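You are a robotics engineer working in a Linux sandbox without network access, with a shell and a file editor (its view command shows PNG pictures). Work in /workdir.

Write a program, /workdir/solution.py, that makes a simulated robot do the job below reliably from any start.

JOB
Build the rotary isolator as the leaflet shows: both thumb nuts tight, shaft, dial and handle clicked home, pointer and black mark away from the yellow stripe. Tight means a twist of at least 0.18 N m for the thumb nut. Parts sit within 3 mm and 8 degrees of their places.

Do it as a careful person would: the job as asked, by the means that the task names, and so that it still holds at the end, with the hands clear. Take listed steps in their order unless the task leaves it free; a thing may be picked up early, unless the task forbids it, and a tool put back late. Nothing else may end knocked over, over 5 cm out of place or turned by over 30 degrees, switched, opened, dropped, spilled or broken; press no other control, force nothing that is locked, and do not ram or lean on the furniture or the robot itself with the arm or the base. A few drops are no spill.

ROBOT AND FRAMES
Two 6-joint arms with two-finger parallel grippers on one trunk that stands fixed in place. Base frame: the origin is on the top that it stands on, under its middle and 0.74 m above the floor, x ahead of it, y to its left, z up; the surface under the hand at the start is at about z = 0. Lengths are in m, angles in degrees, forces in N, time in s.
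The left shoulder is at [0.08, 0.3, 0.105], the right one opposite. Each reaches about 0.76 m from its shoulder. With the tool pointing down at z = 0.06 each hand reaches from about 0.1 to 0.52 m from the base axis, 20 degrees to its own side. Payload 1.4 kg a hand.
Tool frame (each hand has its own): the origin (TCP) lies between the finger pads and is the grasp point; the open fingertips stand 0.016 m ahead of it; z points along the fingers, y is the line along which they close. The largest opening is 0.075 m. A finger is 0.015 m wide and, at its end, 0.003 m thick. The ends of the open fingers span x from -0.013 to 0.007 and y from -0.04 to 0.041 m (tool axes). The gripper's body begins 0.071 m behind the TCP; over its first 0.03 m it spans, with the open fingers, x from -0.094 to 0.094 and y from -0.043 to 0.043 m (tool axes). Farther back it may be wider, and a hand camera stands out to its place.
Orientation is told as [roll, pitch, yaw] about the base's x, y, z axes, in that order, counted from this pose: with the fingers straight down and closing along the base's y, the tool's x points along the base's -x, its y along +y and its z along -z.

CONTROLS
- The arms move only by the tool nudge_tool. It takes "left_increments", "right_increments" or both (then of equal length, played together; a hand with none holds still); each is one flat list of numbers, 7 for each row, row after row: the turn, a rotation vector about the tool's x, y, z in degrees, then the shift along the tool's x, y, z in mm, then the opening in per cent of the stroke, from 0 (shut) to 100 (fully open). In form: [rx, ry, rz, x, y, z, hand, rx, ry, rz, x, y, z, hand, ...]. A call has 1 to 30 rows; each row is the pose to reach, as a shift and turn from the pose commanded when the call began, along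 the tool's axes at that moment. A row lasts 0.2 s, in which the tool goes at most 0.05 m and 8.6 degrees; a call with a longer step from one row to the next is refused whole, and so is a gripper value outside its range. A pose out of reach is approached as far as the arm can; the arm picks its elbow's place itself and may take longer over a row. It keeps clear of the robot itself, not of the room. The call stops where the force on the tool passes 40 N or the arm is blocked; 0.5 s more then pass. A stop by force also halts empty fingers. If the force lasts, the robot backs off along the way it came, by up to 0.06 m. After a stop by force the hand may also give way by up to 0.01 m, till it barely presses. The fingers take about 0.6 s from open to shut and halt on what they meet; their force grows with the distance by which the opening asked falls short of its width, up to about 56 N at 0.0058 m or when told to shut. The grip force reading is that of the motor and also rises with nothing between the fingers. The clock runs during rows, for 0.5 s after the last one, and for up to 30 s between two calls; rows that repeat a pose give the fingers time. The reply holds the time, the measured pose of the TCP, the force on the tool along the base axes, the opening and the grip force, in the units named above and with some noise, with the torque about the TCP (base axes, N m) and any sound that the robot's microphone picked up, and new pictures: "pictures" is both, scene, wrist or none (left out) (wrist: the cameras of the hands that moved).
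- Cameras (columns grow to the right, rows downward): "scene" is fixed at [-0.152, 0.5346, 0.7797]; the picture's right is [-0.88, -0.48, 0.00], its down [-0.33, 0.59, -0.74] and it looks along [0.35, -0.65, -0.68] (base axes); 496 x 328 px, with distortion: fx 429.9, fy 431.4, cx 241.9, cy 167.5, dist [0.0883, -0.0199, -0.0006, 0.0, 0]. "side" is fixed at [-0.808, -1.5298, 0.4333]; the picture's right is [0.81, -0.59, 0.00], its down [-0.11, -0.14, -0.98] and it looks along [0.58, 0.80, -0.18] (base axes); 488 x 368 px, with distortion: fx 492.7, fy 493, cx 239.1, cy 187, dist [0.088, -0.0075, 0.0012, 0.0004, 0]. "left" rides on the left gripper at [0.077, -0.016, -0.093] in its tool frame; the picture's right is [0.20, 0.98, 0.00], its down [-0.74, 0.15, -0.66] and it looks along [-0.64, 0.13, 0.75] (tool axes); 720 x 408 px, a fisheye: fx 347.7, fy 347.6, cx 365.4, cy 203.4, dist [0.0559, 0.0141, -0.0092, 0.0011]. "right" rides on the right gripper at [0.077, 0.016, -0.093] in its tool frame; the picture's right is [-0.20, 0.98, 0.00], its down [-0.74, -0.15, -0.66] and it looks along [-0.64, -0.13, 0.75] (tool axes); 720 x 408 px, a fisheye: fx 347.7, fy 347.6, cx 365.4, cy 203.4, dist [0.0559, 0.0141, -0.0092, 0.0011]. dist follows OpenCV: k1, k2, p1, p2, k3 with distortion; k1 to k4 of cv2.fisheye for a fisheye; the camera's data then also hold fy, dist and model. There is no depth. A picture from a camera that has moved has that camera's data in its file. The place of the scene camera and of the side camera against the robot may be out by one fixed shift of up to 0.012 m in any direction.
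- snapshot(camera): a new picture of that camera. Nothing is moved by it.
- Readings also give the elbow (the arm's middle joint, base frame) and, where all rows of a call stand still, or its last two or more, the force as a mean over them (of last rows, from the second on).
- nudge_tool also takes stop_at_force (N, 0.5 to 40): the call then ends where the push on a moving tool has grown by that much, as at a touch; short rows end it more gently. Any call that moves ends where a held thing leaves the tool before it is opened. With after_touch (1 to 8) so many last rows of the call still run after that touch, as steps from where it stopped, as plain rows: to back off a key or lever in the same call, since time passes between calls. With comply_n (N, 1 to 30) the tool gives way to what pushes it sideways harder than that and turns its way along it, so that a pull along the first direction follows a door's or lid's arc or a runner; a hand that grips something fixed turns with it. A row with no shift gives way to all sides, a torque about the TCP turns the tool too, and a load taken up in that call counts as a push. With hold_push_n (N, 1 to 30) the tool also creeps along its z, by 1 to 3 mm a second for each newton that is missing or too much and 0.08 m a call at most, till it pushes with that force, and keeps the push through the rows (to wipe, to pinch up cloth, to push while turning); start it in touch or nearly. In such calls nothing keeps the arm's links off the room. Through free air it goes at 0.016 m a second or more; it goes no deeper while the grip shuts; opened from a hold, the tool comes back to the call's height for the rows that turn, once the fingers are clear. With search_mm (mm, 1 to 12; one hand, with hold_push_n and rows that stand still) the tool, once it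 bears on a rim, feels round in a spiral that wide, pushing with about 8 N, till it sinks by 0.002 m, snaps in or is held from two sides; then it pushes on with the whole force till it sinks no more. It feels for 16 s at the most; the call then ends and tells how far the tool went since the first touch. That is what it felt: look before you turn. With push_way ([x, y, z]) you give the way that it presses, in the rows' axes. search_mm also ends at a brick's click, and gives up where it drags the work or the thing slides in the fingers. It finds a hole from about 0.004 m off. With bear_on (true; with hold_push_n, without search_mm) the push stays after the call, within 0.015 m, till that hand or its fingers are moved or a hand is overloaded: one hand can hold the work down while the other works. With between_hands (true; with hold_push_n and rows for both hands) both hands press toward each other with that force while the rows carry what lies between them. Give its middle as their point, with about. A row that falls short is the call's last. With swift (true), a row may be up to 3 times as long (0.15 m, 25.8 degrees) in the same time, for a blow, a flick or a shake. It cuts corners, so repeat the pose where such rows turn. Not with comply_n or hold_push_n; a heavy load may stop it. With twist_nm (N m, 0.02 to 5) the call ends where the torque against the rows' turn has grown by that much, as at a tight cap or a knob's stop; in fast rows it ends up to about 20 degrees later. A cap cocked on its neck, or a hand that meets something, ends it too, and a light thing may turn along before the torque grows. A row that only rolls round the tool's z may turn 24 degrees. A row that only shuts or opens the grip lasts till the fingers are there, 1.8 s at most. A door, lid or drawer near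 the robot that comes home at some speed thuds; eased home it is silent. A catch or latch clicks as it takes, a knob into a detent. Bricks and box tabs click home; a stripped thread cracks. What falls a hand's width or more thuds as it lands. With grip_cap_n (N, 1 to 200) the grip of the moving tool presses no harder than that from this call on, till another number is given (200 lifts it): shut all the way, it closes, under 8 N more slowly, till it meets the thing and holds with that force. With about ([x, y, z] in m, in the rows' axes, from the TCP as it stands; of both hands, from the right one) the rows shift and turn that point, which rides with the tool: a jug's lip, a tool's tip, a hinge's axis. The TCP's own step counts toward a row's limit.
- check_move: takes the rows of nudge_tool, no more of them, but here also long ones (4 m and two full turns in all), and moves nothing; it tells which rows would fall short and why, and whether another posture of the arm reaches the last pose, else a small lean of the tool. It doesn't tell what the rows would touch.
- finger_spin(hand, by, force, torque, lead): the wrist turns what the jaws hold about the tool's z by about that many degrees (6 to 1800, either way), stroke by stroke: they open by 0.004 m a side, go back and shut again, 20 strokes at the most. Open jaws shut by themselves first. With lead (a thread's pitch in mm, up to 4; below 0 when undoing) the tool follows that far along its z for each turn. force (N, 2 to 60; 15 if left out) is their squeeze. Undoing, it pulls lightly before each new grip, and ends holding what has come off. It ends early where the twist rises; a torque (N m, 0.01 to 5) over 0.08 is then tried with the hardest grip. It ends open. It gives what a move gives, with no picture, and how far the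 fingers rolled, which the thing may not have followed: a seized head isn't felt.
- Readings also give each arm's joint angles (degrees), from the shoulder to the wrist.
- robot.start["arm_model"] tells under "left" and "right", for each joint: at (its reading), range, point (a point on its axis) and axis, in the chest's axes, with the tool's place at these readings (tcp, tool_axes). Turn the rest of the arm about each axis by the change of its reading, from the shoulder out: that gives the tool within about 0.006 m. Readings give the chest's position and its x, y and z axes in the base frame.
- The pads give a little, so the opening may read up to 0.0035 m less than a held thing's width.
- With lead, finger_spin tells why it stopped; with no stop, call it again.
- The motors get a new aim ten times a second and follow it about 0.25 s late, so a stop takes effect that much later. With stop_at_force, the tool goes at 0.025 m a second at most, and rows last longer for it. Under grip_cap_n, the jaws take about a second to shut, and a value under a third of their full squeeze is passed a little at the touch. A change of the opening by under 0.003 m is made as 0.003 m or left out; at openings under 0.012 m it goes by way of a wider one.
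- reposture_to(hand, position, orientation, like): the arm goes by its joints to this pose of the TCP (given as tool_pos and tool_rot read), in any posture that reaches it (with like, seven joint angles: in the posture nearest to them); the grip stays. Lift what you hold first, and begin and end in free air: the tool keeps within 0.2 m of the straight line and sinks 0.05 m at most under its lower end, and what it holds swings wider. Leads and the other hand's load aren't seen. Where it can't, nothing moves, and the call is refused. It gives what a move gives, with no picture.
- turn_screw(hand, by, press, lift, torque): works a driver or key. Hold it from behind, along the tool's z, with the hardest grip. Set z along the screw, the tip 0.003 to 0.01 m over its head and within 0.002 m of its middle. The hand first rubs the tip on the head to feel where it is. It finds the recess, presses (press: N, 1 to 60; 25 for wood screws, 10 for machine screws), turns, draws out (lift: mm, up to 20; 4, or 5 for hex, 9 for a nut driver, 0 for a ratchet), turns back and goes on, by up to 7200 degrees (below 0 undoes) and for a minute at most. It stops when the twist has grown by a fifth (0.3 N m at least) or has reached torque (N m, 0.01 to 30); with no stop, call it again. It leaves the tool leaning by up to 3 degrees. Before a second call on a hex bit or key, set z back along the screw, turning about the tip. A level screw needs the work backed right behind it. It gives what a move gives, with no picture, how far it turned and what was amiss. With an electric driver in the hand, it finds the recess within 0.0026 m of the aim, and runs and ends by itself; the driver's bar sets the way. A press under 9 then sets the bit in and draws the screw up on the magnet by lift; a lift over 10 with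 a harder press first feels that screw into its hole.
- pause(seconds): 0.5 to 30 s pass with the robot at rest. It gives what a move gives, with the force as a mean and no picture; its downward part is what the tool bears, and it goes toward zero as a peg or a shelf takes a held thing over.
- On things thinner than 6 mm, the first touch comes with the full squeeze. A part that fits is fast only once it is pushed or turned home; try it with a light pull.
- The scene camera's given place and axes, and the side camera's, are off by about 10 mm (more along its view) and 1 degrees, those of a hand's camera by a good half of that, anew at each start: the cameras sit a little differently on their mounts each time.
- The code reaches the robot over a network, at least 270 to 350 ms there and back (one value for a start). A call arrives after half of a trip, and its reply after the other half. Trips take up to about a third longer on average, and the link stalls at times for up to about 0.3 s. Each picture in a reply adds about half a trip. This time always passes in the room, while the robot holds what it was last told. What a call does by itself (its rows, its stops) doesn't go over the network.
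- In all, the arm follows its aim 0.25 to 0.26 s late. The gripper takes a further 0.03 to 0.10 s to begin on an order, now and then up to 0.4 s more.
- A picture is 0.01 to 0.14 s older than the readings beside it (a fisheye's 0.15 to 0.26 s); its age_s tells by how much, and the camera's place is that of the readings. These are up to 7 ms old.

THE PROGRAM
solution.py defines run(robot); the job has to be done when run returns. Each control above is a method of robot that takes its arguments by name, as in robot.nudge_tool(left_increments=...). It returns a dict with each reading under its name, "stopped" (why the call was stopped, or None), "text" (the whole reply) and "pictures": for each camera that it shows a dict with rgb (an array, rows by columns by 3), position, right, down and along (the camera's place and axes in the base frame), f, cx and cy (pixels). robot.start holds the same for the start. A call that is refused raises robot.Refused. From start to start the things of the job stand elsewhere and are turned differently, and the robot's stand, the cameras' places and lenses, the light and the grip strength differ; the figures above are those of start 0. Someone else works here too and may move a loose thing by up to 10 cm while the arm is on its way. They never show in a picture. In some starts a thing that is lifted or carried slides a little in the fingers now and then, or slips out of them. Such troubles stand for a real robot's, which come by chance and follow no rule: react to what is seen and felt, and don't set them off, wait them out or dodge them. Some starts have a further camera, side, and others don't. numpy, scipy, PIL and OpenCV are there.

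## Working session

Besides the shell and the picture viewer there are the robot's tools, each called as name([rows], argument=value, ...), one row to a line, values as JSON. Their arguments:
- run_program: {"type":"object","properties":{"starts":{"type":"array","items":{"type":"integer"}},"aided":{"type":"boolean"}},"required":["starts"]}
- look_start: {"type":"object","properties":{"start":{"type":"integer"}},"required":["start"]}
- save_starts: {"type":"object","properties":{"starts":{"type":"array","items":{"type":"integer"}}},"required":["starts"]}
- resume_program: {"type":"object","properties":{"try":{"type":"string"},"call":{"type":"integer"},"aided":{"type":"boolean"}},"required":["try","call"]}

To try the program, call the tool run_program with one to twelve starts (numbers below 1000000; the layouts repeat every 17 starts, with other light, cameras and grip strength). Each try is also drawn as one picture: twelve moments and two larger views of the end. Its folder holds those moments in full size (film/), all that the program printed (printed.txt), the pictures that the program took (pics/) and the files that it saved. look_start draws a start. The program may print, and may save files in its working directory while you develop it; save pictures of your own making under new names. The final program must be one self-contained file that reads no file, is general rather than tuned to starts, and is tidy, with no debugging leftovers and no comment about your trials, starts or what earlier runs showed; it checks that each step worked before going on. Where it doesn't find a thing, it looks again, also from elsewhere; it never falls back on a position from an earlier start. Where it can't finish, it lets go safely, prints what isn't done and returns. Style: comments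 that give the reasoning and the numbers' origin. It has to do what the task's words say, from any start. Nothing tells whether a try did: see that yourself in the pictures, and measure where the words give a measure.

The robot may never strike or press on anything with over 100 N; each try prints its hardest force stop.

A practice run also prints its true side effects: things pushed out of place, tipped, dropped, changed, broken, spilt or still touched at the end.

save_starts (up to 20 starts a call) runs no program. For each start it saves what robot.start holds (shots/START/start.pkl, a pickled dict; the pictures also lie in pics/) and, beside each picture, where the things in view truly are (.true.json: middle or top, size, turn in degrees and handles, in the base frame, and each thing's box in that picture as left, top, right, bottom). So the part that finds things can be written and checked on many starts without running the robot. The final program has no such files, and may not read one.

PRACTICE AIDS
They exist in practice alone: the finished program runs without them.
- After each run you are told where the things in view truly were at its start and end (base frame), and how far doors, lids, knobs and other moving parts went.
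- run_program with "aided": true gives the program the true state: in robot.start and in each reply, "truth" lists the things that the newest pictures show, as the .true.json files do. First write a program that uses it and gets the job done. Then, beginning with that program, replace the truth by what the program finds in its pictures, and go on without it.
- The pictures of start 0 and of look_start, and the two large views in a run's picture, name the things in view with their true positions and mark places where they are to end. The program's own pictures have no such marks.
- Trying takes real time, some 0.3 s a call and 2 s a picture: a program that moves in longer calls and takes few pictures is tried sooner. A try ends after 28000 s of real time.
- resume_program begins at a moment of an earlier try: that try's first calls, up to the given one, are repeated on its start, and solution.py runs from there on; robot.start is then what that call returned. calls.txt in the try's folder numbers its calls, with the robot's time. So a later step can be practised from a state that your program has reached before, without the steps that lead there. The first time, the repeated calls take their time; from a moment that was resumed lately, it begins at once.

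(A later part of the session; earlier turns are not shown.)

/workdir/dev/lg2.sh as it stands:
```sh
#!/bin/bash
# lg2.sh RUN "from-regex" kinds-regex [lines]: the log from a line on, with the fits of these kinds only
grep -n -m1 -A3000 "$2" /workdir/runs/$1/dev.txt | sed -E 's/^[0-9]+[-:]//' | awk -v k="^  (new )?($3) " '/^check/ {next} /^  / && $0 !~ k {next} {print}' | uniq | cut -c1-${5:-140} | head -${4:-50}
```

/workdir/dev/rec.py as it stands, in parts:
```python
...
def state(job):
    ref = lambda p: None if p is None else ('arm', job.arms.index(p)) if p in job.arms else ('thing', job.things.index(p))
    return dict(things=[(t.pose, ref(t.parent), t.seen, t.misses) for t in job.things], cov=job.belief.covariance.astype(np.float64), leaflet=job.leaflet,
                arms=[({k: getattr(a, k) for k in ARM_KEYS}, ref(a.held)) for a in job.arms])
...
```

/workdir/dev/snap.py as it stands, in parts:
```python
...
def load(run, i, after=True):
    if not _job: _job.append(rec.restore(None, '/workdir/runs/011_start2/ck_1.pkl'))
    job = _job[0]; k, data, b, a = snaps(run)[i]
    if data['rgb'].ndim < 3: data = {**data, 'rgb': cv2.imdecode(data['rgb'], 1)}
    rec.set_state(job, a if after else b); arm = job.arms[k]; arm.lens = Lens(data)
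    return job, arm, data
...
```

```bash
cd /workdir; bash dev/lg2.sh 043_start81 "^CHECKPOINT 12" "nut|base" 900 | grep -vE "^settle" | awk '/^free/ {f=1} f' | head -120 | cut -c1-135
```

```text
free  -70.0 120.0
PIC 156 call 590
  base           r m=0.85 e=0.74 b=0.95 k=0.99 n=129 r=238 1.96 0.45
  nut            r m=0.82 e=0.74 b=0.98 k=0.78 n=114 r=191 2.54 0.93
  nut            r m=0.75 e=0.69 b=0.88 k=0.70 n=122 r=168 4.61 1.0
stroke  117.75 21.0 23.1 [-2.3 -1.8 14.2] [-0.2  -0.28  0.07] 
PIC 157 call 595
  base           r m=0.81 e=0.67 b=0.93 k=0.98 n=147 r=209 1.03 0.52
  nut            r m=0.81 e=0.76 b=0.94 k=0.75 n=113 r=166 3.26 0.93
  nut            r m=0.73 e=0.72 b=0.81 k=0.65 n=122 r=140 0.52 1.0
back  True [37.2  -0.12 74.77] [-1.01 -0.87  0.82] [ 289.8  -198.46] -91.1
stroke  117.46 21.0 24.8 [-1.2 -1.   7.8] [-0.14 -0.32  0.06] 
PIC 158 call 598
  base           r m=0.82 e=0.70 b=0.90 k=0.98 n=147 r=210 0.37 0.52
  nut            r m=0.82 e=0.76 b=0.96 k=0.77 n=114 r=167 2.42 0.93
  nut            r m=0.72 e=0.70 b=0.80 k=0.64 n=122 r=141 0.33 1.0
back  True [37.2  -0.12 74.5 ] [-1.15 -0.13 -0.38] [ 289.57 -198.81] -91.05
stroke  117.89 21.0 23.1 [-0.3 -2.9 11.7] [-0.09 -0.11  0.02] 
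PIC 159 call 601
  base           r m=0.83 e=0.70 b=0.96 k=0.98 n=137 r=210 0.94 0.48
  nut            r m=0.83 e=0.77 b=0.96 k=0.77 n=114 r=168 2.07 0.93
  nut            r m=0.73 e=0.66 b=0.87 k=0.69 n=117 r=142 7.22 1.0
back  True [37.21 -0.11 74.22] [1.98 0.08 0.78] [ 290.17 -198.72] -91.13
stroke  117.52 21.0 24.4 [-1.   0.6  6.6] [-0.16 -0.31  0.03] 
PIC 160 call 604
  base           r m=0.81 e=0.68 b=0.93 k=0.98 n=147 r=209 0.31 0.52
  nut            r m=0.82 e=0.76 b=0.95 k=0.76 n=114 r=167 1.71 0.93
  nut            r m=0.76 e=0.70 b=0.88 k=0.71 n=117 r=141 1.27 1.0
back  True [37.22 -0.11 73.81] [-0.99  0.04  0.03] [ 289.85 -198.68] -90.89
stroke  117.74 21.0 24.4 [ 0.1 -2.7 13.1] [-0.05 -0.18  0.04] 
PIC 161 call 607
  base           r m=0.82 e=0.69 b=0.93 k=0.98 n=140 r=210 0.51 0.49
  nut            r m=0.82 e=0.77 b=0.94 k=0.75 n=114 r=168 1.46 0.93
  nut            r m=0.74 e=0.70 b=0.85 k=0.68 n=117 r=142 0.52 1.0
back  True [37.2  -0.11 73.44] [ 0.28 -0.04 -0.54] [ 289.93 -198.56] -91.01
stroke  117.63 21.0 23.1 [-1.  -2.5 11.1] [-0.22 -0.3   0.03] 
PIC 162 call 610
  base           r m=0.81 e=0.67 b=0.92 k=0.98 n=137 r=209 0.27 0.48
  nut            r m=0.82 e=0.76 b=0.96 k=0.77 n=113 r=167 1.57 0.93
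  nut            r m=0.75 e=0.68 b=0.89 k=0.71 n=117 r=141 0.14 1.0
back  True [37.19 -0.11 73.16] [-0.3  -0.06 -0.04] [ 290.19 -198.93] -91.01
stroke  117.72 21.0 24.8 [-0.3 -1.9  7.5] [ 0.   -0.29  0.09] 
PIC 163 call 613
  base           r m=0.80 e=0.65 b=0.93 k=0.98 n=147 r=208 0.3 0.52
  nut            r m=0.82 e=0.74 b=0.97 k=0.77 n=109 r=166 1.54 0.93
  nut            r m=0.74 e=0.68 b=0.86 k=0.69 n=117 r=141 0.24 1.0
back  True [37.18 -0.1  72.78] [-0.15  0.23  0.67] [ 290.08 -199.02] -90.99
stroke  117.56 21.0 23.4 [ 0.1 -2.7  8.7] [-0.03 -0.12  0.05] 
PIC 164 call 616
  base           r m=0.80 e=0.66 b=0.92 k=0.98 n=147 r=209 0.25 0.52
  nut            r m=0.82 e=0.76 b=0.95 k=0.76 n=109 r=167 1.22 0.93
  nut            r m=0.72 e=0.65 b=0.86 k=0.69 n=117 r=142 0.27 1.0
back  True [37.17 -0.1  72.46] [ 0.18 -0.06 -0.98] [ 289.78 -198.84] -90.87
stroke  117.78 21.0 24.1 [-1.2 -1.8 12.2] [-0.13 -0.13  0.07] 
PIC 165 call 619
  base           r m=0.82 e=0.67 b=0.96 k=0.98 n=131 r=208 0.29 0.46
  nut            r m=0.81 e=0.73 b=0.97 k=0.78 n=109 r=166 1.1 0.93
  nut            r m=0.75 e=0.68 b=0.89 k=0.71 n=117 r=141 0.4 1.0
back  True [37.18 -0.09 72.19] [0.48 0.43 0.46] [ 290.32 -198.9 ] -90.95
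stroke  117.48 21.0 24.8 [-1.6 -1.6  7. ] [-0.11 -0.28  0.06] 
PIC 166 call 622
  base           r m=0.81 e=0.67 b=0.94 k=0.98 n=147 r=207 0.34 0.52
  nut            r m=0.81 e=0.75 b=0.96 k=0.76 n=113 r=166 2.02 0.93
  nut            r m=0.72 e=0.66 b=0.85 k=0.68 n=117 r=141 0.42 1.0
back  True [37.19 -0.08 71.84] [-1.27 -0.18 -0.29] [ 289.75 -198.79] -90.72
stroke  117.8 21.0 22.8 [-0.9 -1.6 11. ] [-0.15 -0.17  0.08] 
PIC 167 call 625
  base           r m=0.81 e=0.68 b=0.94 k=0.98 n=133 r=208 0.43 0.47
  nut            r m=0.82 e=0.76 b=0.96 k=0.77 n=108 r=167 0.97 0.92
  nut            r m=0.71 e=0.65 b=0.84 k=0.67 n=122 r=142 0.28 1.0
back  True [37.21 -0.07 71.56] [1.46 0.16 0.47] [ 290.3 -199.1] -90.84
stroke  117.58 21.0 24.4 [-1.1 -1.3  8.5] [-0.17 -0.24  0.05] 
PIC 168 call 628
  base           r m=0.81 e=0.66 b=0.94 k=0.98 n=144 r=206 0.34 0.51
  nut            r m=0.82 e=0.75 b=0.96 k=0.77 n=114 r=165 1.59 0.93
  nut            r m=0.74 e=0.69 b=0.85 k=0.68 n=122 r=141 0.67 1.0
back  True [37.24 -0.07 71.19] [-0.65  0.24  0.28] [ 290.19 -198.79] -90.9
stroke  118.01 21.0 24.4 [-0.5 -2.7  8.4] [-0.03 -0.2   0.05] 
PIC 169 call 631
  base           r m=0.80 e=0.65 b=0.94 k=0.98 n=147 r=207 0.4 0.52
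  nut            r m=0.82 e=0.75 b=0.96 k=0.77 n=113 r=166 1.12 0.93
  nut            r m=0.72 e=0.68 b=0.82 k=0.66 n=122 r=141 0.59 1.0
back  True [37.25 -0.05 70.86] [-0.04 -1.37 -0.07] [ 289.74 -198.68] -90.86
stroke  117.46 21.0 23.1 [0.2 0.4 5.6] [-0.16 -0.37  0.03] 
PIC 170 call 634
  base           r m=0.81 e=0.67 b=0.93 k=0.98 n=139 r=207 0.31 0.49
  nut            r m=0.81 e=0.76 b=0.94 k=0.75 n=113 r=165 0.93 0.93
  nut            r m=0.72 e=0.67 b=0.83 k=0.67 n=122 r=142 0.39 1.0
back  True [37.25 -0.05 70.51] [-0.13  0.68 -0.52] [ 290.11 -198.78] -90.86
stroke  118.14 21.0 24.8 [ 2.6 -2.  10.3] [-0.09  0.2   0.04] 
PIC 171 call 637
  base           r m=0.81 e=0.67 b=0.94 k=0.98 n=142 r=206 0.38 0.5
  nut            r m=0.82 e=0.76 b=0.96 k=0.77 n=113 r=165 1.06 0.93
  nut            r m=0.72 e=0.68 b=0.83 k=0.67 n=122 r=142 0.12 1.0
back  True [37.25 -0.04 70.22] [0.47 0.28 0.15] [ 290.22 -199.18] -90.96
stroke  117.44 21.0 24.1 [ 0.  -1.8  7.5] [-0.05 -0.21  0.08] 
PIC 172 call 640
  base           r m=0.81 e=0.66 b=0.94 k=0.98 n=151 r=207 0.66 0.53
  nut            r m=0.82 e=0.75 b=0.96 k=0.76 n=113 r=166 1.86 0.93
  nut            r m=0.74 e=0.70 b=0.84 k=0.67 n=122 r=142 0.6 1.0
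back  True [37.27 -0.03 69.9 ] [ 0.15 -0.33 -0.53] [ 290.02 -199.27] -90.96
stroke  118.17 10.0 23.4 [-0.9 -2.8 11.3] [-0.13 -0.22  0.05] 
PIC 173 call 643
  base           r m=0.81 e=0.66 b=0.94 k=0.98 n=151 r=204 0.26 0.53
  nut            r m=0.82 e=0.75 b=0.97 k=0.78 n=108 r=163 0.85 0.92
  nut            r m=0.74 e=0.73 b=0.82 k=0.66 n=122 r=140 0.32 1.0
back  True [37.27 -0.03 69.5 ] [-1.83  0.94  0.59] [ 289.88 -199.48] -90.78
stroke  118.12 10.0 24.8 [-0.3 -1.4  8.4] [-0.17 -0.22  0.07] 
PIC 174 call 646
  base           r m=0.82 e=0.69 b=0.94 k=0.98 n=150 r=206 0.9 0.53
  nut            r m=0.82 e=0.76 b=0.95 k=0.76 n=113 r=166 1.09 0.93
  nut            r m=0.72 e=0.68 b=0.83 k=0.66 n=115 r=142 0.19 0.94
back  True [37.26 -0.03 69.15] [ 1.54 -0.85  0.05] [ 289.87 -198.58] -90.77
CALL 648 1455.9 stopped in row 8 (right hand): the torque grew by the amount asked; the commanded pose is now the measured one
stroke  57.99 10.0 23.1 [-0.7 -0.5  1.6] [-0.1   0.25 -0.17] ): the torque grew by 
PIC 175 call 649
  base           r m=0.78 e=0.63 b=0.91 k=0.98 n=165 r=199 3.05 0.58
  nut            r m=0.83 e=0.77 b=0.96 k=0.77 n=112 r=158 1.61 0.92
  nut            r m=0.77 e=0.70 b=0.91 k=0.73 n=110 r=135 10.06 0.94
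back  True [37.24  0.   69.26] [-9.94  3.35  0.74] [ 288.62 -200.17] -90.95
```

```bash
cd /workdir; grep -n -A200 "^PIC 175 " runs/043_start81/dev.txt | sed -E 's/^[0-9]+[-:]//' | grep -vE "^settle|^check" | awk '/^  / && $0 !~ /^  (nut|base) / {next} {print}' | cut -c1-150 | sed -n '5,75p'; python - <<'E'
import pickle
log = pickle.load(open('/workdir/runs/043_start81/log.pkl','rb'))
for c in range(648, 668):
    n, kw, o = log[c]
    if n != 'check_move': print(c, o['clock'], len(kw['right_increments'])//7, o['right_tool_pos'], o['right_tool_rot'], o['right_contact_force'], o['right_width'], {k: v for k, v in kw.items() if 'incr' not in k})
E
```

```text
back  True [37.24  0.   69.26] [-9.94  3.35  0.74] [ 288.62 -200.17] -90.95
CALL 651 1466.8 stopped in row 15 (right hand): the held thing left the tool; the commanded pose is now the measured one
stroke  31.72 2.5 0.0 [-0.9 -1.   1.3] [-0.01 -0.02 -0.04] d): the held thing lef
TROUBLE  the right arm was stopped: stopped in row 15 (right hand): the held thing left the tool; the commanded pose is now the measured one
STEP  nut 1
PIC 176 call 654
  base           r m=0.52 e=0.43 b=0.66 k=0.53 n=66 r=211 22.12 0.23
  nut            r m=0.82 e=0.74 b=0.97 k=0.77 n=108 r=153 14.89 0.92
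  nut            r m=0.53 e=0.18 b=0.97 k=0.77 n=114 r=153 60.77 0.97
  nut            r m=0.81 e=0.72 b=0.98 k=0.79 n=117 r=152 3.67 1.0
fitted  True [  0.15  -5.36  -6.56   1.51   0.37 -99.9 ] []
TROUBLE  the nut is not in its seat
STEP  nut 2
move  nut right (0.0, 300, 0, 0, 0, 0) 2.35 [ 337. -337.] 168.68
PIC 177 call 656
  nut            r m=0.78 e=0.71 b=0.93 k=0.74 n=116 r=167 2.89 0.99
PIC 178 call 660
  nut            r m=0.77 e=0.71 b=0.91 k=0.73 n=114 r=151 7.32 0.97
shut  23.8 51.9
PIC 179 call 666
slides  [0.7  0.73 0.74]
  nut            r m=0.72 e=0.65 b=0.86 k=0.69 n=71 r=139 8.5 0.61
held  [  -1.62   -0.26   19.43 -153.73   86.24   -9.47]
CALL 668 1526.0 stopped in row 13 (right hand): the force on the tool passed its limit at 49 N (the readings are from after the stop); the commanded p
TROUBLE  the right arm was stopped: stopped in row 13 (right hand): the force on the tool passed its limit at 49 N (the readings are from after the st
STEP  nut 3
PIC 180 call 670
slides  [0.66 0.81 0.79]
  nut            r m=0.79 e=0.76 b=0.88 k=0.70 n=81 r=140 1.99 0.69
held  [  -1.21   -0.2    20.5  -152.7    81.23  -16.96]
PIC 181 call 672
  nut            r m=0.79 e=0.71 b=0.94 k=0.76 n=81 r=140 1.53 0.69
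  base           r m=0.22 e=0.18 b=0.32 k=0.18 n=124 r=213 24.93 0.25
held  [  -1.24   -0.18   20.43 -152.87   80.17  -17.83]
  base           r m=0.22 e=0.18 b=0.33 k=0.17 n=151 r=212 15.04 0.31
PIC 182 call 674
  nut            r m=0.77 e=0.71 b=0.90 k=0.72 n=82 r=139 2.12 0.7
  base           r m=0.14 e=0.03 b=0.28 k=0.23 n=54 r=230 2.17 0.2
  nut            r m=0.04 e=0.08 b=0.00 k=0.00 n=72 r=164 1.11 0.62
held  [  -1.26   -0.17   20.37 -152.75   79.74  -18.48]
  base           r m=0.32 e=0.34 b=0.32 k=0.25 n=82 r=226 21.37 0.29
TROUBLE  the base can't be made out
STEP  nut 4
PIC 183 call 676
  nut            r m=0.77 e=0.71 b=0.91 k=0.73 n=82 r=140 4.33 0.7
  nut            r m=0.65 e=0.53 b=0.84 k=0.67 n=46 r=153 12.66 0.39
held  [  -1.3    -0.16   20.34 -152.75   79.27  -19.17]
at  [ 0.94  0.84 18.37  0.19  0.02 -0.26]
PIC 184 call 680
  nut            r m=0.74 e=0.69 b=0.87 k=0.70 n=82 r=139 4.17 0.7
  nut            r m=0.36 e=0.12 b=0.66 k=0.53 n=48 r=150 1.21 0.41
held  [  -1.29   -0.15   20.29 -152.71   79.1   -19.67]
sink  [0.05 0.09 1.32] [ 1.   1.2 -8.5] None
held  [  -1.29   -0.15   20.29 -152.71   79.1   -19.67]
sink  [-0.03  1.06 -0.59] [ 1.  -0.6 -8.5] None
held  [  -1.29   -0.15   20.29 -152.71   79.1   -19.67]
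at  [ 0.47 -0.93  1.9  -0.11  0.33  0.13]
at  [ 0.47 -0.93  1.9  -0.11  0.33  0.13]
at  [ 0.47 -0.93  1.9  -0.11  0.33  0.13]
sink  [-0.23  0.98  1.51] [ 0.7 -0.9 -6.9] None
held  [  -1.29   -0.15   20.29 -152.71   79.1   -19.67]
sink  [-0.4   1.28  0.82] [ 0.7 -2.2 -4.7] None
held  [  -1.29   -0.15   20.29 -152.71   79.1   -19.67]
at  [ 0.9  -1.    0.83 -0.33  0.3   0.  ]
PIC 185 call 689
  base           r m=0.52 e=0.27 b=0.83 k=0.67 n=105 r=241 9.8 0.22
  nut            r m=0.30 e=0.16 b=0.47 k=0.38 n=101 r=174 9.63 0.94
  nut            r m=0.75 e=0.69 b=0.89 k=0.71 n=101 r=182 18.24 0.86
PIC 186 call 691
  nut            r m=0.27 e=0.10 b=0.47 k=0.38 n=62 r=161 2.66 0.53
  nut            r m=0.78 e=0.73 b=0.90 k=0.72 n=97 r=168 17.72 0.83
648 1455.9 14 [0.2938, -0.237, 0.0892] [-0.5, -2.6, -36.7] [-0.7, -0.5, 1.6] 0.0231 {'swift': True, 'twist_nm': 0.14}
649 1458.6 8 [0.3034, -0.2317, 0.0904] [-1.3, -3.7, 22.1] [2.1, 1.2, 3.9] 0.0383 {'swift': True, 'pictures': 'wrist'}
650 1460.6 2 [0.3015, -0.2367, 0.0906] [-2.2, -2.6, 22.5] [4.1, 3.7, 3.1] 0.0231 {}
651 1466.8 26 [0.3072, -0.2411, 0.0853] [-1.7, -5.3, -10.6] [-0.9, -1.0, 1.3] 0.0 {'swift': True, 'twist_nm': 0.27}
652 1468.8 4 [0.3067, -0.2406, 0.0855] [-1.8, -5.1, -10.4] [-1.9, -0.4, -0.4] 0.0099 {}
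653 1471.0 7 [0.3066, -0.2412, 0.1134] [-2.0, -4.7, -10.5] [-0.6, 0.0, -0.9] 0.0099 {}
654 1472.6 3 [0.3064, -0.2413, 0.1135] [-2.0, -4.7, -10.4] [-0.1, -0.6, -1.5] 0.0099 {'pictures': 'wrist'}
656 1506.3 11 [0.2889, -0.2407, 0.1187] [1.6, -4.3, -68.0] [0.7, 1.3, 1.2] 0.0409 {'pictures': 'wrist'}
658 1508.7 4 [0.2842, -0.2448, 0.1019] [0.2, -3.8, -69.4] [0.5, 0.2, 0.2] 0.0409 {}
659 1510.0 2 [0.2883, -0.2429, 0.1015] [0.5, -3.9, -69.4] [-1.4, 0.0, -1.0] 0.0409 {}
660 1511.5 3 [0.2885, -0.2429, 0.1016] [0.6, -3.9, -69.5] [-0.5, -0.9, -0.8] 0.0409 {'pictures': 'wrist'}
661 1513.5 4 [0.2877, -0.2412, 0.0876] [0.5, -3.8, -69.5] [-1.1, -1.6, -1.1] 0.0409 {}
662 1514.8 2 [0.2884, -0.2426, 0.0858] [0.4, -3.8, -69.9] [-0.4, 0.2, 1.5] 0.0409 {}
663 1516.0 2 [0.2886, -0.2418, 0.0847] [0.2, -3.8, -69.7] [-0.1, 0.1, 1.3] 0.0409 {}
664 1517.3 2 [0.2879, -0.2411, 0.0842] [0.3, -4.0, -69.4] [2.6, -0.8, 2.1] 0.0409 {}
665 1519.5 6 [0.2877, -0.2413, 0.0843] [0.3, -4.0, -69.0] [-0.7, -0.3, 1.6] 0.0238 {}
666 1521.5 6 [0.2887, -0.2468, 0.1044] [-0.6, -5.8, -68.8] [-0.2, -0.2, -12.0] 0.0234 {'pictures': 'wrist'}
```

```bash
cd /workdir; python - <<'E'
import pickle, numpy as np
np.set_printoptions(suppress=True, linewidth=200)
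log = pickle.load(open('/workdir/runs/043_start81/log.pkl','rb'))
for c in range(641, 652):
    n, kw, o = log[c]
    if n != 'check_move': print(c, o['clock'], len(kw['right_increments'])//7, o['right_tool_pos'], o['right_tool_rot'], o['right_contact_force'], o['right_width'], o['right_joint angles'], {k: v for k, v in kw.items() if 'incr' not in k})
for c in (649, 650): print(np.array(log[c][1]['right_increments']).reshape(-1,7).round(1)); print([l for l in log[c][2]['text'].split('\n') if not l.startswith(('left','right_','chest','clock'))])
E
cat runs/04[0-3]_*/dev.txt runs/03[5-9]_*/dev.txt | grep "^back" | python -c "
import sys,re,numpy as np
v=np.array([[float(x) for x in re.findall(r'\[([^\]]*)\]',l)[1].split()] for l in sys.stdin]); d=np.hypot(v[:,0],v[:,1]); print(len(d), np.percentile(d,[50,90,99]), np.sort(d)[-15:].round(1))"
```

```text
641 1434.9 2 [0.2964, -0.2377, 0.0922] [-2.1, -1.3, 21.3] [0.7, 1.3, 2.4] 0.0238 [16.9, 2.7, 0.0, 109.2, 66.7, 91.9, -4.4] {}
642 1438.8 14 [0.2951, -0.2379, 0.0899] [1.8, -2.6, -97.1] [-0.9, -2.8, 11.3] 0.0234 [6.8, -9.7, 0.0, 121.1, 67.5, 93.0, 103.8] {'swift': True, 'twist_nm': 0.14}
643 1442.0 11 [0.2979, -0.2361, 0.0908] [-2.1, -1.6, 21.0] [-0.8, -1.0, -0.9] 0.0383 [17.1, 2.9, 0.0, 109.2, 66.2, 92.0, -3.9] {'swift': True, 'pictures': 'wrist'}
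644 1443.9 2 [0.2977, -0.237, 0.0907] [-2.2, -1.5, 21.1] [3.4, 1.0, 3.0] 0.0248 [17.0, 2.8, 0.0, 109.3, 66.2, 92.0, -4.2] {}
645 1447.6 14 [0.2946, -0.2398, 0.0885] [2.0, -3.0, -96.9] [-0.3, -1.4, 8.4] 0.0248 [6.5, -9.9, 0.0, 121.5, 67.2, 93.4, 103.3] {'swift': True, 'twist_nm': 0.14}
646 1450.8 11 [0.2953, -0.2381, 0.0909] [-2.1, -0.8, 21.5] [-1.3, -0.8, 0.5] 0.0376 [16.9, 2.9, 0.0, 109.3, 66.8, 92.1, -4.5] {'swift': True, 'pictures': 'wrist'}
647 1452.8 2 [0.2953, -0.2372, 0.0912] [-1.9, -0.9, 21.5] [-2.1, -1.2, 0.6] 0.0238 [17.0, 2.9, 0.0, 109.3, 66.8, 91.9, -4.5] {}
648 1455.9 14 [0.2938, -0.237, 0.0892] [-0.5, -2.6, -36.7] [-0.7, -0.5, 1.6] 0.0231 [9.1, -0.9, 0.0, 113.2, 66.1, 92.2, 45.8] {'swift': True, 'twist_nm': 0.14}
649 1458.6 8 [0.3034, -0.2317, 0.0904] [-1.3, -3.7, 22.1] [2.1, 1.2, 3.9] 0.0383 [17.2, 2.3, 0.0, 109.6, 64.2, 91.0, -4.9] {'swift': True, 'pictures': 'wrist'}
650 1460.6 2 [0.3015, -0.2367, 0.0906] [-2.2, -2.6, 22.5] [4.1, 3.7, 3.1] 0.0231 [16.9, 2.6, 0.0, 109.4, 65.2, 91.9, -5.6] {}
651 1466.8 26 [0.3072, -0.2411, 0.0853] [-1.7, -5.3, -10.6] [-0.9, -1.0, 1.3] 0.0 [12.0, 1.7, 0.0, 111.2, 62.8, 93.6, 22.5] {'swift': True, 'twist_nm': 0.27}
[[ -0.    0.   -0.   -0.    0.   -0.    0. ]
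 [ -0.    0.   -0.   -0.    0.   -0.   50.7]
 [  0.   -0.4 -14.5  -1.8   1.1  -0.4  50.7]
 [ -0.1  -0.3 -29.   -1.9   1.3  -0.7  50.7]
 [ -0.3  -0.2 -43.5  -2.    1.5  -1.1  50.7]
 [ -0.5  -0.1 -58.   -2.1   1.8  -1.5  50.7]
 [ -0.5  -0.1 -58.   -2.1   1.8  -1.5  50.7]
 [ -0.5  -0.1 -58.   -2.1   1.8  -1.5  50.7]]
["right joints allow a turn about the tool's z of: [130.0, -120.0]"]
[[ 1.   2.7  0.9 10.2 -3.2 -1.3 50.7]
 [ 1.   2.7  0.9 10.2 -3.2 -1.3  0. ]]
["right joints allow a turn about the tool's z of: [130.0, -120.0]"]
1134 [1.08094824 2.5567748  5.27505397] [ 5.   5.   5.2  5.3  5.4  5.5  5.6  5.9  6.   6.   6.   6.7  7.3  7.5
 10.5]
```

```bash
cd /workdir; for s in 73 75 79; do echo "== $s"; grep -B9 "can't be made out in the" runs/043_start$s/dev.txt | grep -E "^PIC|^slides|^shut|^TROUBLE|^held|r=1[0-4][0-9] " | grep -vE "^  base" | cut -c1-100 | head -24; done
```

```text
== 73
held  [   3.95   -0.09   21.78 -115.77 -116.16   21.41]
TROUBLE  the bridge can't be made out in the fingers
held  [   3.95   -0.09   21.78 -115.77 -116.17   21.41]
TROUBLE  the bridge can't be made out in the fingers
held  [   3.95   -0.09   21.78 -115.77 -116.17   21.41]
TROUBLE  the bridge can't be made out in the fingers
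held  [   0.59   -0.02   19.55   -0.25 -179.83   -0.76]
PIC 254 call 1018
  end plate      r m=0.63 e=0.52 b=0.80 k=0.64 n=394 r=149 202.05 0.91
held  [   0.59   -0.02   19.55   -0.25 -179.83   -0.76]
TROUBLE  the end plate can't be made out in the fingers
PIC 255 call 1021
  end plate      r m=0.65 e=0.55 b=0.83 k=0.66 n=401 r=149 226.52 0.93
held  [   0.58   -0.02   19.55   -0.24 -179.83   -0.76]
TROUBLE  the end plate can't be made out in the fingers
PIC 256 call 1023
  end plate      r m=0.65 e=0.54 b=0.83 k=0.66 n=401 r=149 229.41 0.93
held  [   0.58   -0.02   19.55   -0.24 -179.83   -0.76]
TROUBLE  the end plate can't be made out in the fingers
== 75
PIC 33 call 108
  brown deck     r m=0.67 e=0.45 b=0.87 k=0.94 n=267 r=110 52.55 0.68
held  [  38.09   -0.22   21.25 -179.96    0.6     0.03]
TROUBLE  the brown deck can't be made out in the fingers
PIC 34 call 110
  brown deck     r m=0.68 e=0.46 b=0.86 k=0.94 n=267 r=110 55.77 0.68
held  [  38.09   -0.22   21.25 -179.96    0.6     0.02]
TROUBLE  the brown deck can't be made out in the fingers
PIC 35 call 112
  brown deck     r m=0.67 e=0.45 b=0.86 k=0.94 n=267 r=110 57.8 0.68
held  [  38.1    -0.22   21.25 -179.96    0.6     0.02]
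TROUBLE  the brown deck can't be made out in the fingers
PIC 167 call 761
  bridge         r m=0.76 e=0.67 b=0.92 k=0.78 n=114 r=122 60.91 0.8
  brown deck     r m=0.70 e=0.56 b=0.78 k=0.92 n=369 r=143 2.77 0.79
  shaft          r m=0.80 e=0.76 b=0.90 k=0.72 n=115 r=146 11.84 0.52
held  [   7.8     0.11   18.28 -110.86 -108.04   34.33]
TROUBLE  the bridge can't be made out in the fingers
== 79
held  [  0.11  -0.03  19.32 -46.29 173.96  -0.01]
PIC 148 call 556
  nut            r m=0.71 e=0.66 b=0.83 k=0.66 n=84 r=125 63.98 0.72
  end plate      r m=0.76 e=0.67 b=0.92 k=0.74 n=282 r=143 0.5 0.69
held  [  0.11  -0.03  19.32 -46.29 173.96  -0.01]
TROUBLE  the nut can't be made out in the fingers
PIC 149 call 558
  nut            r m=0.72 e=0.67 b=0.83 k=0.66 n=84 r=125 63.42 0.72
  end plate      r m=0.73 e=0.63 b=0.91 k=0.73 n=287 r=140 1.39 0.7
held  [  0.11  -0.03  19.32 -46.29 173.96  -0.01]
TROUBLE  the nut can't be made out in the fingers
PIC 150 call 560
  nut            r m=0.72 e=0.68 b=0.83 k=0.66 n=84 r=125 65.55 0.72
  end plate      r m=0.74 e=0.65 b=0.91 k=0.73 n=280 r=139 0.99 0.68
held  [  0.11  -0.03  19.32 -46.29 173.96  -0.01]
TROUBLE  the nut can't be made out in the fingers
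```

```bash
cd /workdir; for s in 76 83; do echo "== $s"; grep -E "^back|^free|^tight|^STEP  (nut|dial|handle)" runs/043_start$s/dev.txt | sed -E 's/^back  (True|False) \[[^]]*\] \[[^]]*\] //' | tr '\n' ' ' | sed -E 's/ +/ /g'; echo; done
```

```text
== 76
STEP nut 0 free -295.0 180.0 [ 304.56 -156.62] -92.12 [ 305.26 -153.43] -94.83 [ 303.55 -151.74] -96.87 [ 302.66 -146.71] -103.06 [ 301.83 -145.39] -104.14 [ 300.29 -142.84] -106.18 [ 297.92 -138.01] -112.05 [ 297.73 -138.02] -112.01 [ 298.25 -136.56] -114.42 [ 298.35 -136.25] -114.18 [ 297.93 -136.09] -114.18 [ 297.64 -135.45] -114.54 [ 297.96 -136.08] -114.57 tight True [-38.09 0.08 68.75] STEP nut 0 free -70.0 80.0 [ 298.36 -135.26] -115.41 [ 298.6 -135.69] -115.14 [ 298.64 -135.72] -115.06 [ 298.75 -136.03] -115.09 [ 298.56 -135.61] -115.04 [ 298.66 -135.89] -115.07 [ 298.83 -136.02] -115.12 [ 298.63 -135.62] -115.04 [ 298.71 -135.72] -115.04 [ 298.82 -136.01] -114.97 [ 298.95 -136.07] -114.99 [ 298.61 -135.82] -114.98 [ 298.49 -135.95] -114.83 [ 298.55 -136.11] -114.82 [ 298.75 -136.01] -114.9 [ 298.53 -136.01] -114.82 [ 298.4 -135.99] -114.81 [ 298.57 -136.09] -114.87 [ 298.36 -136.19] -114.78 [ 298.57 -136.24] -114.82 [ 298.53 -136.36] -114.65 [ 298.58 -136.53] -114.65 [ 298.32 -136.53] -114.57 [ 298.63 -136.5 ] -114.65 [ 298.94 -136.4 ] -114.67 [ 298.54 -136.41] -114.56 [ 298.25 -136.21] -114.54 [ 298.62 -136.8 ] -114.62 tight True [37.96 -0.38 68.5 ] STEP dial 0 STEP handle 0 
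== 83
STEP nut 0 free -285.0 190.0 [301.65 -48.12] -90.62 [297.51 -43.92] -92.34 [295.38 -42.78] -93.92 [293.54 -41.39] -95.15 [291.51 -40.08] -96.65 [288.29 -35.63] -101.07 [288.22 -35.69] -101.23 [287.18 -34.2 ] -102.43 [285.27 -31.26] -104.73 [284.93 -31.73] -105.08 [284.93 -31.08] -105.04 [283.76 -30.07] -105.93 [283.22 -28.8 ] -107.23 tight True [-38.11 -0.39 67.83] STEP nut 0 free -65.0 75.0 [282.26 -28.68] -108.89 [282.04 -29.02] -108.92 [281.95 -29.11] -108.91 [282.01 -28.87] -108.88 [282.38 -28.88] -108.97 [282.44 -29.28] -108.97 [282.02 -28.64] -108.95 [281.61 -29.1 ] -108.7 [282.54 -28.82] -108.93 [282.04 -29.4 ] -108.77 [281.3 -29.32] -108.43 [282.21 -29.45] -108.7 [282.36 -29.72] -108.65 [282.15 -29.36] -108.64 [281.85 -29.32] -108.48 [282.12 -29.54] -108.57 [282.06 -29.7 ] -108.44 [282.13 -29.78] -108.36 [282.04 -29.68] -108.43 [282.18 -29.53] -108.56 [282.09 -30.01] -108.55 [283.07 -31.24] -109.51 [282.5 -31.26] -109.4 [282.99 -31.28] -109.58 [282.73 -31.51] -109.44 [283.08 -31.41] -109.55 [282.97 -31.41] -109.51 [283. -31.4] -109.51 [283.03 -31.62] -109.47 [282.97 -31.59] -109.4 [282.67 -31.44] -108.89 tight True [37.93 -0.27 68.66] STEP dial 0 STEP handle 0 
```

```bash
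cd /workdir; cat > dev/t64.py <<'E'
import glob, re, numpy as np
for f in sorted(glob.glob('/workdir/runs/0[34]*/dev.txt')):
    out = []; cur = None
    for l in open(f):
        if l.startswith('free'): cur = [l.split()[1:], []]; out.append(cur)
        if l.startswith('back') and cur:
            g = re.findall(r'\[([^\]]*)\]', l); cur[1].append([*map(float, g[2].split()), float(l.split()[-1])])
    s = ' | '.join(f"{float(a[0]):.0f} {float(a[1]):.0f}: n={len(v)} turn {v[-1][2]-v[0][2]:.1f} move {np.hypot(v[-1][0]-v[0][0], v[-1][1]-v[0][1]):.0f}" for a, v in out if len(v) > 3)
    if s: print(f.split('/')[-2], s)
E
python dev/t64.py
```

```text
036_start35 -345 130: n=18 turn -9.1 move 10
036_start37 -300 175: n=13 turn -10.6 move 13 | -65 110: n=21 turn 0.3 move 12
036_start41 -295 180: n=13 turn -2.5 move 2 | -65 110: n=21 turn 1.5 move 2
036_start42 -295 180: n=13 turn -2.9 move 2 | -65 110: n=21 turn 1.3 move 6
036_start44 -285 190: n=9 turn -6.7 move 8 | -65 100: n=19 turn 1.1 move 2 | -65 100: n=5 turn -1.0 move 4
036_start45 -295 180: n=13 turn -5.9 move 7 | -70 95: n=22 turn 0.1 move 5
036_start47 -300 175: n=13 turn -2.4 move 3 | -70 120: n=19 turn 0.6 move 1
037_start32 -285 190: n=13 turn -6.8 move 8 | -70 85: n=26 turn 0.6 move 2
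037_start35 -345 130: n=17 turn -1.2 move 1 | -65 165: n=14 turn -9.9 move 15
037_start36 -300 175: n=13 turn -2.3 move 3 | -65 115: n=20 turn 0.7 move 1
037_start43 -295 180: n=13 turn -5.5 move 5 | -65 105: n=22 turn 0.5 move 1
037_start49 -285 190: n=13 turn -21.2 move 25 | -70 65: n=35 turn 0.7 move 1
037_start50 -295 180: n=13 turn -2.0 move 2 | -65 115: n=20 turn -0.2 move 0
037_start51 -295 180: n=12 turn -0.6 move 1 | -65 125: n=18 turn 0.2 move 1
037_start55 -295 180: n=13 turn -1.0 move 1 | -65 115: n=20 turn 0.5 move 1
037_start56 -295 180: n=13 turn -3.4 move 4 | -65 110: n=21 turn 0.6 move 2
037_start57 -300 175: n=13 turn -1.7 move 1 | -70 120: n=19 turn 0.1 move 3
039_start32 -285 190: n=13 turn -11.5 move 19 | -65 80: n=29 turn 0.8 move 2
039_start46 -350 125: n=18 turn -3.4 move 4 | -65 170: n=14 turn -4.6 move 6
039_start48 -300 175: n=13 turn -3.2 move 2 | -70 110: n=21 turn 0.2 move 1
039_start58 -295 180: n=13 turn -2.9 move 2 | -65 110: n=21 turn 0.3 move 1
039_start60 -295 180: n=13 turn -2.9 move 4 | -65 110: n=20 turn 0.7 move 2
039_start62 -295 180: n=13 turn -3.7 move 3 | -65 110: n=21 turn 0.7 move 1
039_start64 -300 175: n=13 turn -2.9 move 2 | -70 115: n=20 turn 0.1 move 1
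039_start69 -345 130: n=17 turn -2.1 move 2 | -70 160: n=15 turn -16.6 move 24
039_start70 -300 175: n=13 turn -1.6 move 2 | -70 110: n=21 turn 0.4 move 1
043_start73 -295 180: n=13 turn -9.6 move 10 | -65 100: n=23 turn 0.3 move 1
043_start74 -300 175: n=13 turn -2.6 move 2 | -70 120: n=19 turn 0.4 move 1
043_start75 -295 180: n=13 turn -4.6 move 5 | -65 110: n=20 turn 0.4 move 1
043_start76 -295 180: n=13 turn -22.4 move 22 | -70 80: n=28 turn 0.8 move 2
043_start79 -295 180: n=13 turn -2.0 move 2 | -65 115: n=20 turn 0.3 move 2
043_start81 -305 170: n=13 turn -1.3 move 0 | -70 120: n=19 turn 0.1 move 2
043_start83 -285 190: n=13 turn -16.6 move 27 | -65 75: n=31 turn 0.0 move 3
```

```bash
cd /workdir; for s in 73 76 77 80 79; do echo "== $s"; grep -E "^slot|^fetch  bridge|^fitted|^TROUBLE" runs/043_start$s/dev.txt | awk '/^fetch/ {b=1} b' | head -26 | sed -E 's/np.float64//; s/ +/ /g' | cut -c1-90; done | head -120
```

```text
== 73
fetch bridge
fetch bridge ((0.0, 90, 30, 0, 0, 0), (2.9))
slot [ -0.56 -21.48 20.14] 46.5 [-4.6 -1.6 7.8]
slot [ -0.82 -17.55 21.81] 46.9 [-6.9 -2.7 16.7]
slot [ -1.13 -17.59 21.79] 47.4 [-7. -2.5 15.2]
slot [ -0.71 -17.88 21.83] 48.1 [-4. -2.3 10.2]
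slot [ 0.92 -18.01 21.86] 48.4 [-1.6 1.8 7. ]
slot [ -2.17 -17.87 21.79] 47.6 [-5. -2.5 13. ]
slot [ -0.77 -17.9 21.8 ] 47.8 [-4. -2. 12.]
slot [ 0.04 -20.83 20.34] 46.4 [-5.3 -3.2 12.1]
TROUBLE the bridge does not go into its slot
slot [ -0.6 -22.19 20.34] 46.8 [-1.1 -1.1 2. ]
slot [ -0.44 -18.11 21.86] 48.2 [-3.4 -2. 6.8]
slot [ -0.82 -17.98 21.84] 47.8 [-4.6 -1.9 9.4]
slot [ -0.64 -17.98 21.88] 47.7 [-5.3 -3.3 11.8]
slot [ 0.9 -18.21 21.89] 47.9 [-3.8 -1.4 8.2]
slot [ -0.77 -18.14 21.84] 48.2 [-2.6 0.6 7.6]
slot [ 1.34 -18.14 21.87] 48.2 [-1.7 -0.3 3.5]
slot [ -0.3 -18.07 21.71] 47.5 [-4.8 -3. 10.7]
TROUBLE the bridge does not go into its slot
slot [ -1.26 -22.21 20.35] 46.6 [-3. -2.5 6.5]
slot [ 0.2 -18.25 21.85] 48.1 [-5.4 -1.6 6.6]
slot [ -0.23 -18.16 21.78] 47.6 [-5.9 -2.1 10.9]
slot [ -0.38 -18.2 21.75] 47.9 [-2.9 -1.5 5.5]
slot [ 0.94 -18.12 21.73] 47.4 [-4.7 -1.6 11.3]
slot [ -2.53 -18.19 21.81] 46.5 [-7.3 -3.9 16. ]
== 76
fetch bridge ((0.0, 90, 30, 0, 0, 0), (2.6))
slot [ -0.61 -22.52 19.72] 45.0 [-1.3 -1.2 4.5]
slot [ -0.65 -17.69 21.78] 46.4 [-5.1 -0.9 12. ]
slot [ 3.03 -17.72 21.71] 46.8 [-2.4 -1.2 4.1]
slot [ -0.58 -17.47 21.49] 44.8 [-6.4 -1.6 17.6]
slot [ 1.71 -17.53 21.5 ] 46.2 [-5.8 -1. 11.7]
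slot [ -1.15 -17.66 21.55] 46.5 [-1.9 -0.2 9.7]
slot [ 1.77 -17.52 21.48] 46.0 [-5.5 -2.1 12.3]
slot [ -1.12 -17.46 21.45] 46.1 [-3.7 1.8 13.1]
TROUBLE the bridge does not go into its slot
slot [ -0.62 -21.87 19.68] 44.9 [-0.7 -0.3 3.5]
slot [ 1.61 -17.69 21.54] 46.6 [-2.2 -0.8 4.5]
slot [ 1.71 -17.46 21.34] 45.8 [-5.7 -2.5 11.3]
slot [ -0.58 -17.41 21.26] 45.8 [-5.9 -1.8 11.7]
slot [ 1.85 -17.36 21.22] 44.4 [-6.1 -2.6 17.2]
slot [ -0.69 -17.69 21.33] 46.6 [-2.4 -0.3 4.3]
slot [ 0.43 -17.68 21.33] 45.6 [-5.7 -2.7 10.9]
slot [ -1.33 -17.66 21.34] 45.5 [-3. -2.9 10. ]
TROUBLE the bridge does not go into its slot
slot [ -0.84 -21.87 19.89] 44.5 [-1.9 -2.4 6. ]
slot [ 0.61 -17.6 21.35] 46.5 [-2.8 0. 3.9]
slot [ 0.81 -17.6 21.38] 46.4 [-1.8 -0.8 5.3]
slot [ -0.95 -17.43 21.29] 45.8 [-4.6 -1.4 12.4]
slot [ 1.26 -17.61 21.37] 46.2 [-2.5 -0.4 4.5]
slot [ -1.22 -17.57 21.4 ] 46.3 [-4.9 -3.8 5.7]
slot [ 2.02 -17.42 21.24] 45.7 [-5.2 -0.7 12.2]
== 77
fetch bridge
fetch bridge ((0.0, 90, 30, 0, 0, 0), (2.4))
slot [ -0.65 -21.92 19.3 ] 35.9 [-2.6 -2.7 5.8]
slot [ 1.33 -17.81 21.41] 37.3 [-6. -1.4 10.6]
slot [ 0.78 -18.05 21.56] 37.9 [-3. -0.9 3.6]
slot [ -0.66 -18.25 21.67] 37.2 [-4.2 -2.7 8.4]
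slot [ 2.61 -18.32 21.49] 37.0 [-4.8 -2.3 10.9]
slot [ -0.49 -20.75 20.52] 36.0 [-4. -2.3 9.6]
slot [ 1.15 -18.78 21.65] 36.7 [-4. 1.1 11.5]
slot [ -0.98 -18.77 21.71] 36.9 [-4.9 -1.1 6.5]
TROUBLE the bridge does not go into its slot
slot [ -1.54 -22.42 20.72] 35.9 [-1.9 -0.9 4.8]
slot [ 0.55 -18.49 21.53] 36.6 [-5.7 -2.3 10.8]
slot [ -0.61 -18.58 21.59] 36.3 [-5. -2.9 12.9]
slot [ -1.03 -18.54 21.46] 35.9 [-4.9 -2.6 13.5]
slot [ 0.21 -18.56 21.44] 35.1 [-6.8 -2.1 17. ]
slot [ -2.12 -18.62 21.5 ] 36.0 [-6.2 -0.7 11.8]
slot [ 2.1 -18.85 21.51] 36.1 [-6. -2.6 11.6]
slot [ -1.39 -18.85 21.55] 36.2 [-4.3 -1.8 5.4]
TROUBLE the bridge does not go into its slot
slot [ -2.54 -21.16 21.51] 35.9 [-0.8 -0.8 7.4]
slot [ 0.47 -18.9 21.55] 35.7 [-7.3 -2.9 15.7]
slot [ -1.09 -19.01 21.9 ] 36.3 [-6.9 -1.3 15.4]
slot [ -1.64 -19.21 21.77] 36.6 [-1. 1. 6.2]
slot [ 0.16 -19.04 21.9 ] 36.0 [-5.9 -2.3 12.6]
slot [ -1.22 -19.24 22.07] 36.6 [-2.9 -1.5 2.8]
== 80
fetch bridge ((0.0, 90, 30, 0, 0, 0), (2.8))
slot [ 0.83 -22.87 19.24] 37.3 [-1.1 -0.7 2.9]
slot [ -0.2 -18.4 22. ] 39.9 [-3.8 -2.3 6.9]
slot [ -0.29 -18.08 21.87] 40.0 [-4.4 -2.7 9.8]
slot [ 0.3 -20.62 18.88] 37.3 [ 0.5 -0.7 5.2]
slot [ 0.24 -20.16 18.64] 36.9 [-4. -3.8 12.4]
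slot [ -1.55 -17.81 21.8 ] 39.7 [-5. -2.2 11.3]
slot [ 0.14 -17.62 21.61] 40.4 [-3.9 -2.4 4.7]
slot [ 0.48 -17.46 21.54] 39.5 [-4.3 -4.2 11.4]
TROUBLE the bridge does not go into its slot
slot [ 0.85 -20.58 18.54] 37.0 [-4.1 -1.1 5.6]
slot [ 1.8 -17.09 21.37] 39.3 [-5.1 -3.9 12.6]
slot [ 0.39 -16.86 21.3 ] 39.4 [-4. -2.4 14.9]
slot [ -0.14 -19.46 19.99] 38.6 [-2.9 -3. 5. ]
slot [ 0.68 -19.87 18.41] 36.9 [-3.7 -1.8 2.5]
slot [ 0.12 -17.2 21.29] 39.3 [-2.8 -2.9 13.1]
slot [ 0.77 -17.38 21.49] 39.4 [-5.1 -5.1 11.9]
slot [ 1.19 -19.52 19.66] 37.8 [-3.8 -2.8 9.3]
TROUBLE the bridge does not go into its slot
slot [ 0.72 -20.7 18.5 ] 36.9 [ 1.5 -0.6 3.1]
slot [ 0.42 -19.69 19.41] 37.7 [-4.1 -3.1 6.8]
slot [ 0.68 -17.06 21.11] 39.2 [-5.3 -4. 12. ]
slot [ 0.13 -19.42 20.08] 38.0 [-3.9 -3.5 12.3]
slot [ 1.55 -17.1 21.06] 39.0 [-6.4 -3.5 11.7]
slot [ 0.46 -19.62 19.11] 37.3 [-2.2 -2.4 9.1]
slot [ 0.48 -16.78 20.64] 38.6 [-5.1 -4. 12. ]
== 79
fetch bridge ((0.0, 90, 30, 0, 0, 0), (2.5))
slot [ -0.33 -23.76 21.76] 49.6 [-2.2 -2.5 9.6]
slot [ 0.04 -20.23 18.84] 47.4 [-2.3 -1.8 4.4]
fitted True [-0.29 -0.08 0.05 -0.05 -0.14 -0.03] []
fitted True [-0.14 0.4 -0.46 -0.13 0.58 -0.17] []
fitted True [-0.28 0.47 0.75 -0.36 0.03 0.79] []
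fetch bridge ((0.0, 90, 10, 0, 0, 0), (1.7))
slot [ -1.25 -25.57 38.65] 61.5 [-0.5 -0.7 4.2]
slot [ 0.73 -21.33 36.09] 58.6 [-1.7 -0.3 7.9]
fitted True [-0.16 0.06 -0.23 -1.23 -0.3 0.45] []
fitted True [ 0.39 -0.58 -0.56 -0.04 0.4 0.42] []
```

```bash
cd /workdir/dev; cp -r src src_043; cat ed.py; sed -n 1,195p src/b_shapes.py | grep -nE "^def |^class |^[A-Z_, ]+ =|^    def " ; grep -n -A14 "^def shaft\|^def rolled" src/b_shapes.py; cat fk.sh; cat drive.py
```

```text
def sub(f,pairs):
    s=open('/workdir/dev/src/'+f).read()
    for a,b in pairs:
        assert s.count(a)==1,(f,a,s.count(a))
        s=s.replace(a,b)
    open('/workdir/dev/src/'+f,'w').write(s)
def cut(f,a,b,new):
    s=open('/workdir/dev/src/'+f).read(); i=s.index(a); j=s.index(b,i) if b else len(s)
    open('/workdir/dev/src/'+f,'w').write(s[:i]+new+s[j:])
5:class Solids:
8:    def __init__(self, corner_sets):
17:    def distance(self, points):
22:    def hides(self, eye, points, grow=-0.1):
32:def rect(width, depth, x=0.0, y=0.0):
36:def oval(width, depth=None, x=0.0, y=0.0, sides=16):
41:def raised(outline, *heights):
45:def outward(outline):
50:def inset(outline, points):
56:def along(a, b, step):
61:class Shape(Solids):
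66:    def __init__(self, prisms, marks=(), step=2.5, holes_below=()):
77:    def sample_edges(self, prisms, marks, holes_below, step):
96:    def sample_skin(self, prisms, marks, holes_below, step):
123:    def edges_seen_from(self, eye):
129:    def skin_seen_from(self, eye):
137:STUD_X, STUD_TOP, BLOCK_TOP = 38.0, 83.0, 16.0
138:DECK_HEIGHT, DECK_FLOOR, SLOT_Y, RIM, BRIDGE_SIDE = 16.0, 4.0, -20.0, 3.0, 9.0
141:def rolled(angle):
147:def frame_walls(width, depth, wall, y, foot, top, colour):
152:def deck_shape(colour):
162:def plate_shape():
169:SHAPES = {
195:TIP_Z = 16.0
141:def rolled(angle):
142-    """Pose of a bridge that has rolled about its length, against one upright on the same floor."""
143-    half = BRIDGE_SIDE / 2
144-    return shift(z=half * (abs(np.cos(angle)) + abs(np.sin(angle)))) @ pose((angle, 0, 0)) @ shift(z=-half)
145-
146-
147-def frame_walls(width, depth, wall, y, foot, top, colour):
148-    return ([(rect(width, wall, 0, y + s * (depth - wall) / 2), foot, top, colour) for s in (-1, 1)]
149-            + [(rect(wall, depth - 2 * wall, s * (width - wall) / 2, y), foot, top, colour) for s in (-1, 1)])
150-
151-
152-def deck_shape(colour):
153-    blocks = [(rect(19, 56, s * 37.5), DECK_FLOOR, DECK_HEIGHT, colour) for s in (-1, 1)]
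154-    holes = [oval(7.1, x=-STUD_X), oval(7.1, x=STUD_X), oval(12)]
155-    return Shape([(rect(94, 56), 0, DECK_FLOOR, colour)] + blocks
#!/bin/bash
cd /workdir/dev; bash build.sh; export OMP_NUM_THREADS=1 OPENBLAS_NUM_THREADS=1
for r in ${@:-028_start30 028_start31 028_start32 028_start33 028_start34 028_start35 028_start36 027_start20 028_start38 028_start39 028_start40 028_start46 027_start24 027_start25 027_start26 027_start27 027_start28}; do echo $r/ck_e.pkl; done | timeout 570 xargs -P2 -n1 python fake.py 2>&1 | grep -vE '^    |^Traceback' | sed -E 's/(brown|black|grey |bridg|end p|handl|shaft|cam|nut|dial)://g; s#/ck_e.pkl##' | cut -c1-200 | uniq | head -40
"""development driver: optional resume from a checkpoint, optional last step"""
import json, traceback, resource, time, rec
from sol import *
def run(robot):
    cfg = json.load(open('/workdir/dev/cfg.json')); R = rec.Rec(robot); rec.record_snaps(); t0 = time.time()
    job = None
    if cfg.get('raw'):
        import raw; return getattr(raw, cfg['raw'])(robot)
    try:
        if cfg.get('many'):
            import pickle
            here = np.r_[robot.start['left_tool_pos'], robot.start['right_tool_pos']] * 1000
            def far(c):
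                j = pickle.load(open('/workdir/runs/' + c['ck'], 'rb'))[1]
                return norm(np.r_[j.arms[1].read[:3, 3], j.arms[0].read[:3, 3]] - here)
            cfg = min(cfg['many'], key=far); print(cfg)
        if cfg.get('ck'):
            job = rec.restore(R, '/workdir/runs/' + cfg['ck']); job.__class__ = Job
            for new, old in zip(leaflet_steps(), job.steps): old.__dict__.update({k: v for k, v in new.__dict__.items() if k != 'thing'})
            for t in job.things: t.shape = SHAPES[t.kind]
            job.done -= cfg.get('redo', 0)
        else:
            job = Job(R); job.persist('survey', job.explore); job.done = 0; rec.checkpoint(job, 'e')
            if job.missing() or job.leaflet is None: print('missing', [t.kind for t in job.missing()], job.leaflet is None)
        if cfg.get('exp'):
            import exps; getattr(exps, cfg['exp'])(job, R)
        else:
            for step in job.steps[job.done:cfg.get('until', 99)]:
                job.persist(step.kind, lambda: job.carry_out(step)); job.done += 1; rec.checkpoint(job, f'{job.done}')
    except Trouble as e: print('STOP', e)
    except Exception: print(traceback.format_exc()[-700:])
    try:
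        if job and not cfg.get('exp'): job.wind_up()
    except Exception: print(traceback.format_exc()[-700:])
    R.save(); print('done', getattr(job, 'done', None), 'cpu', round(time.process_time()), 'wall', round(time.time() - t0), 'MB', resource.getrusage(0).ru_maxrss >> 10)
```

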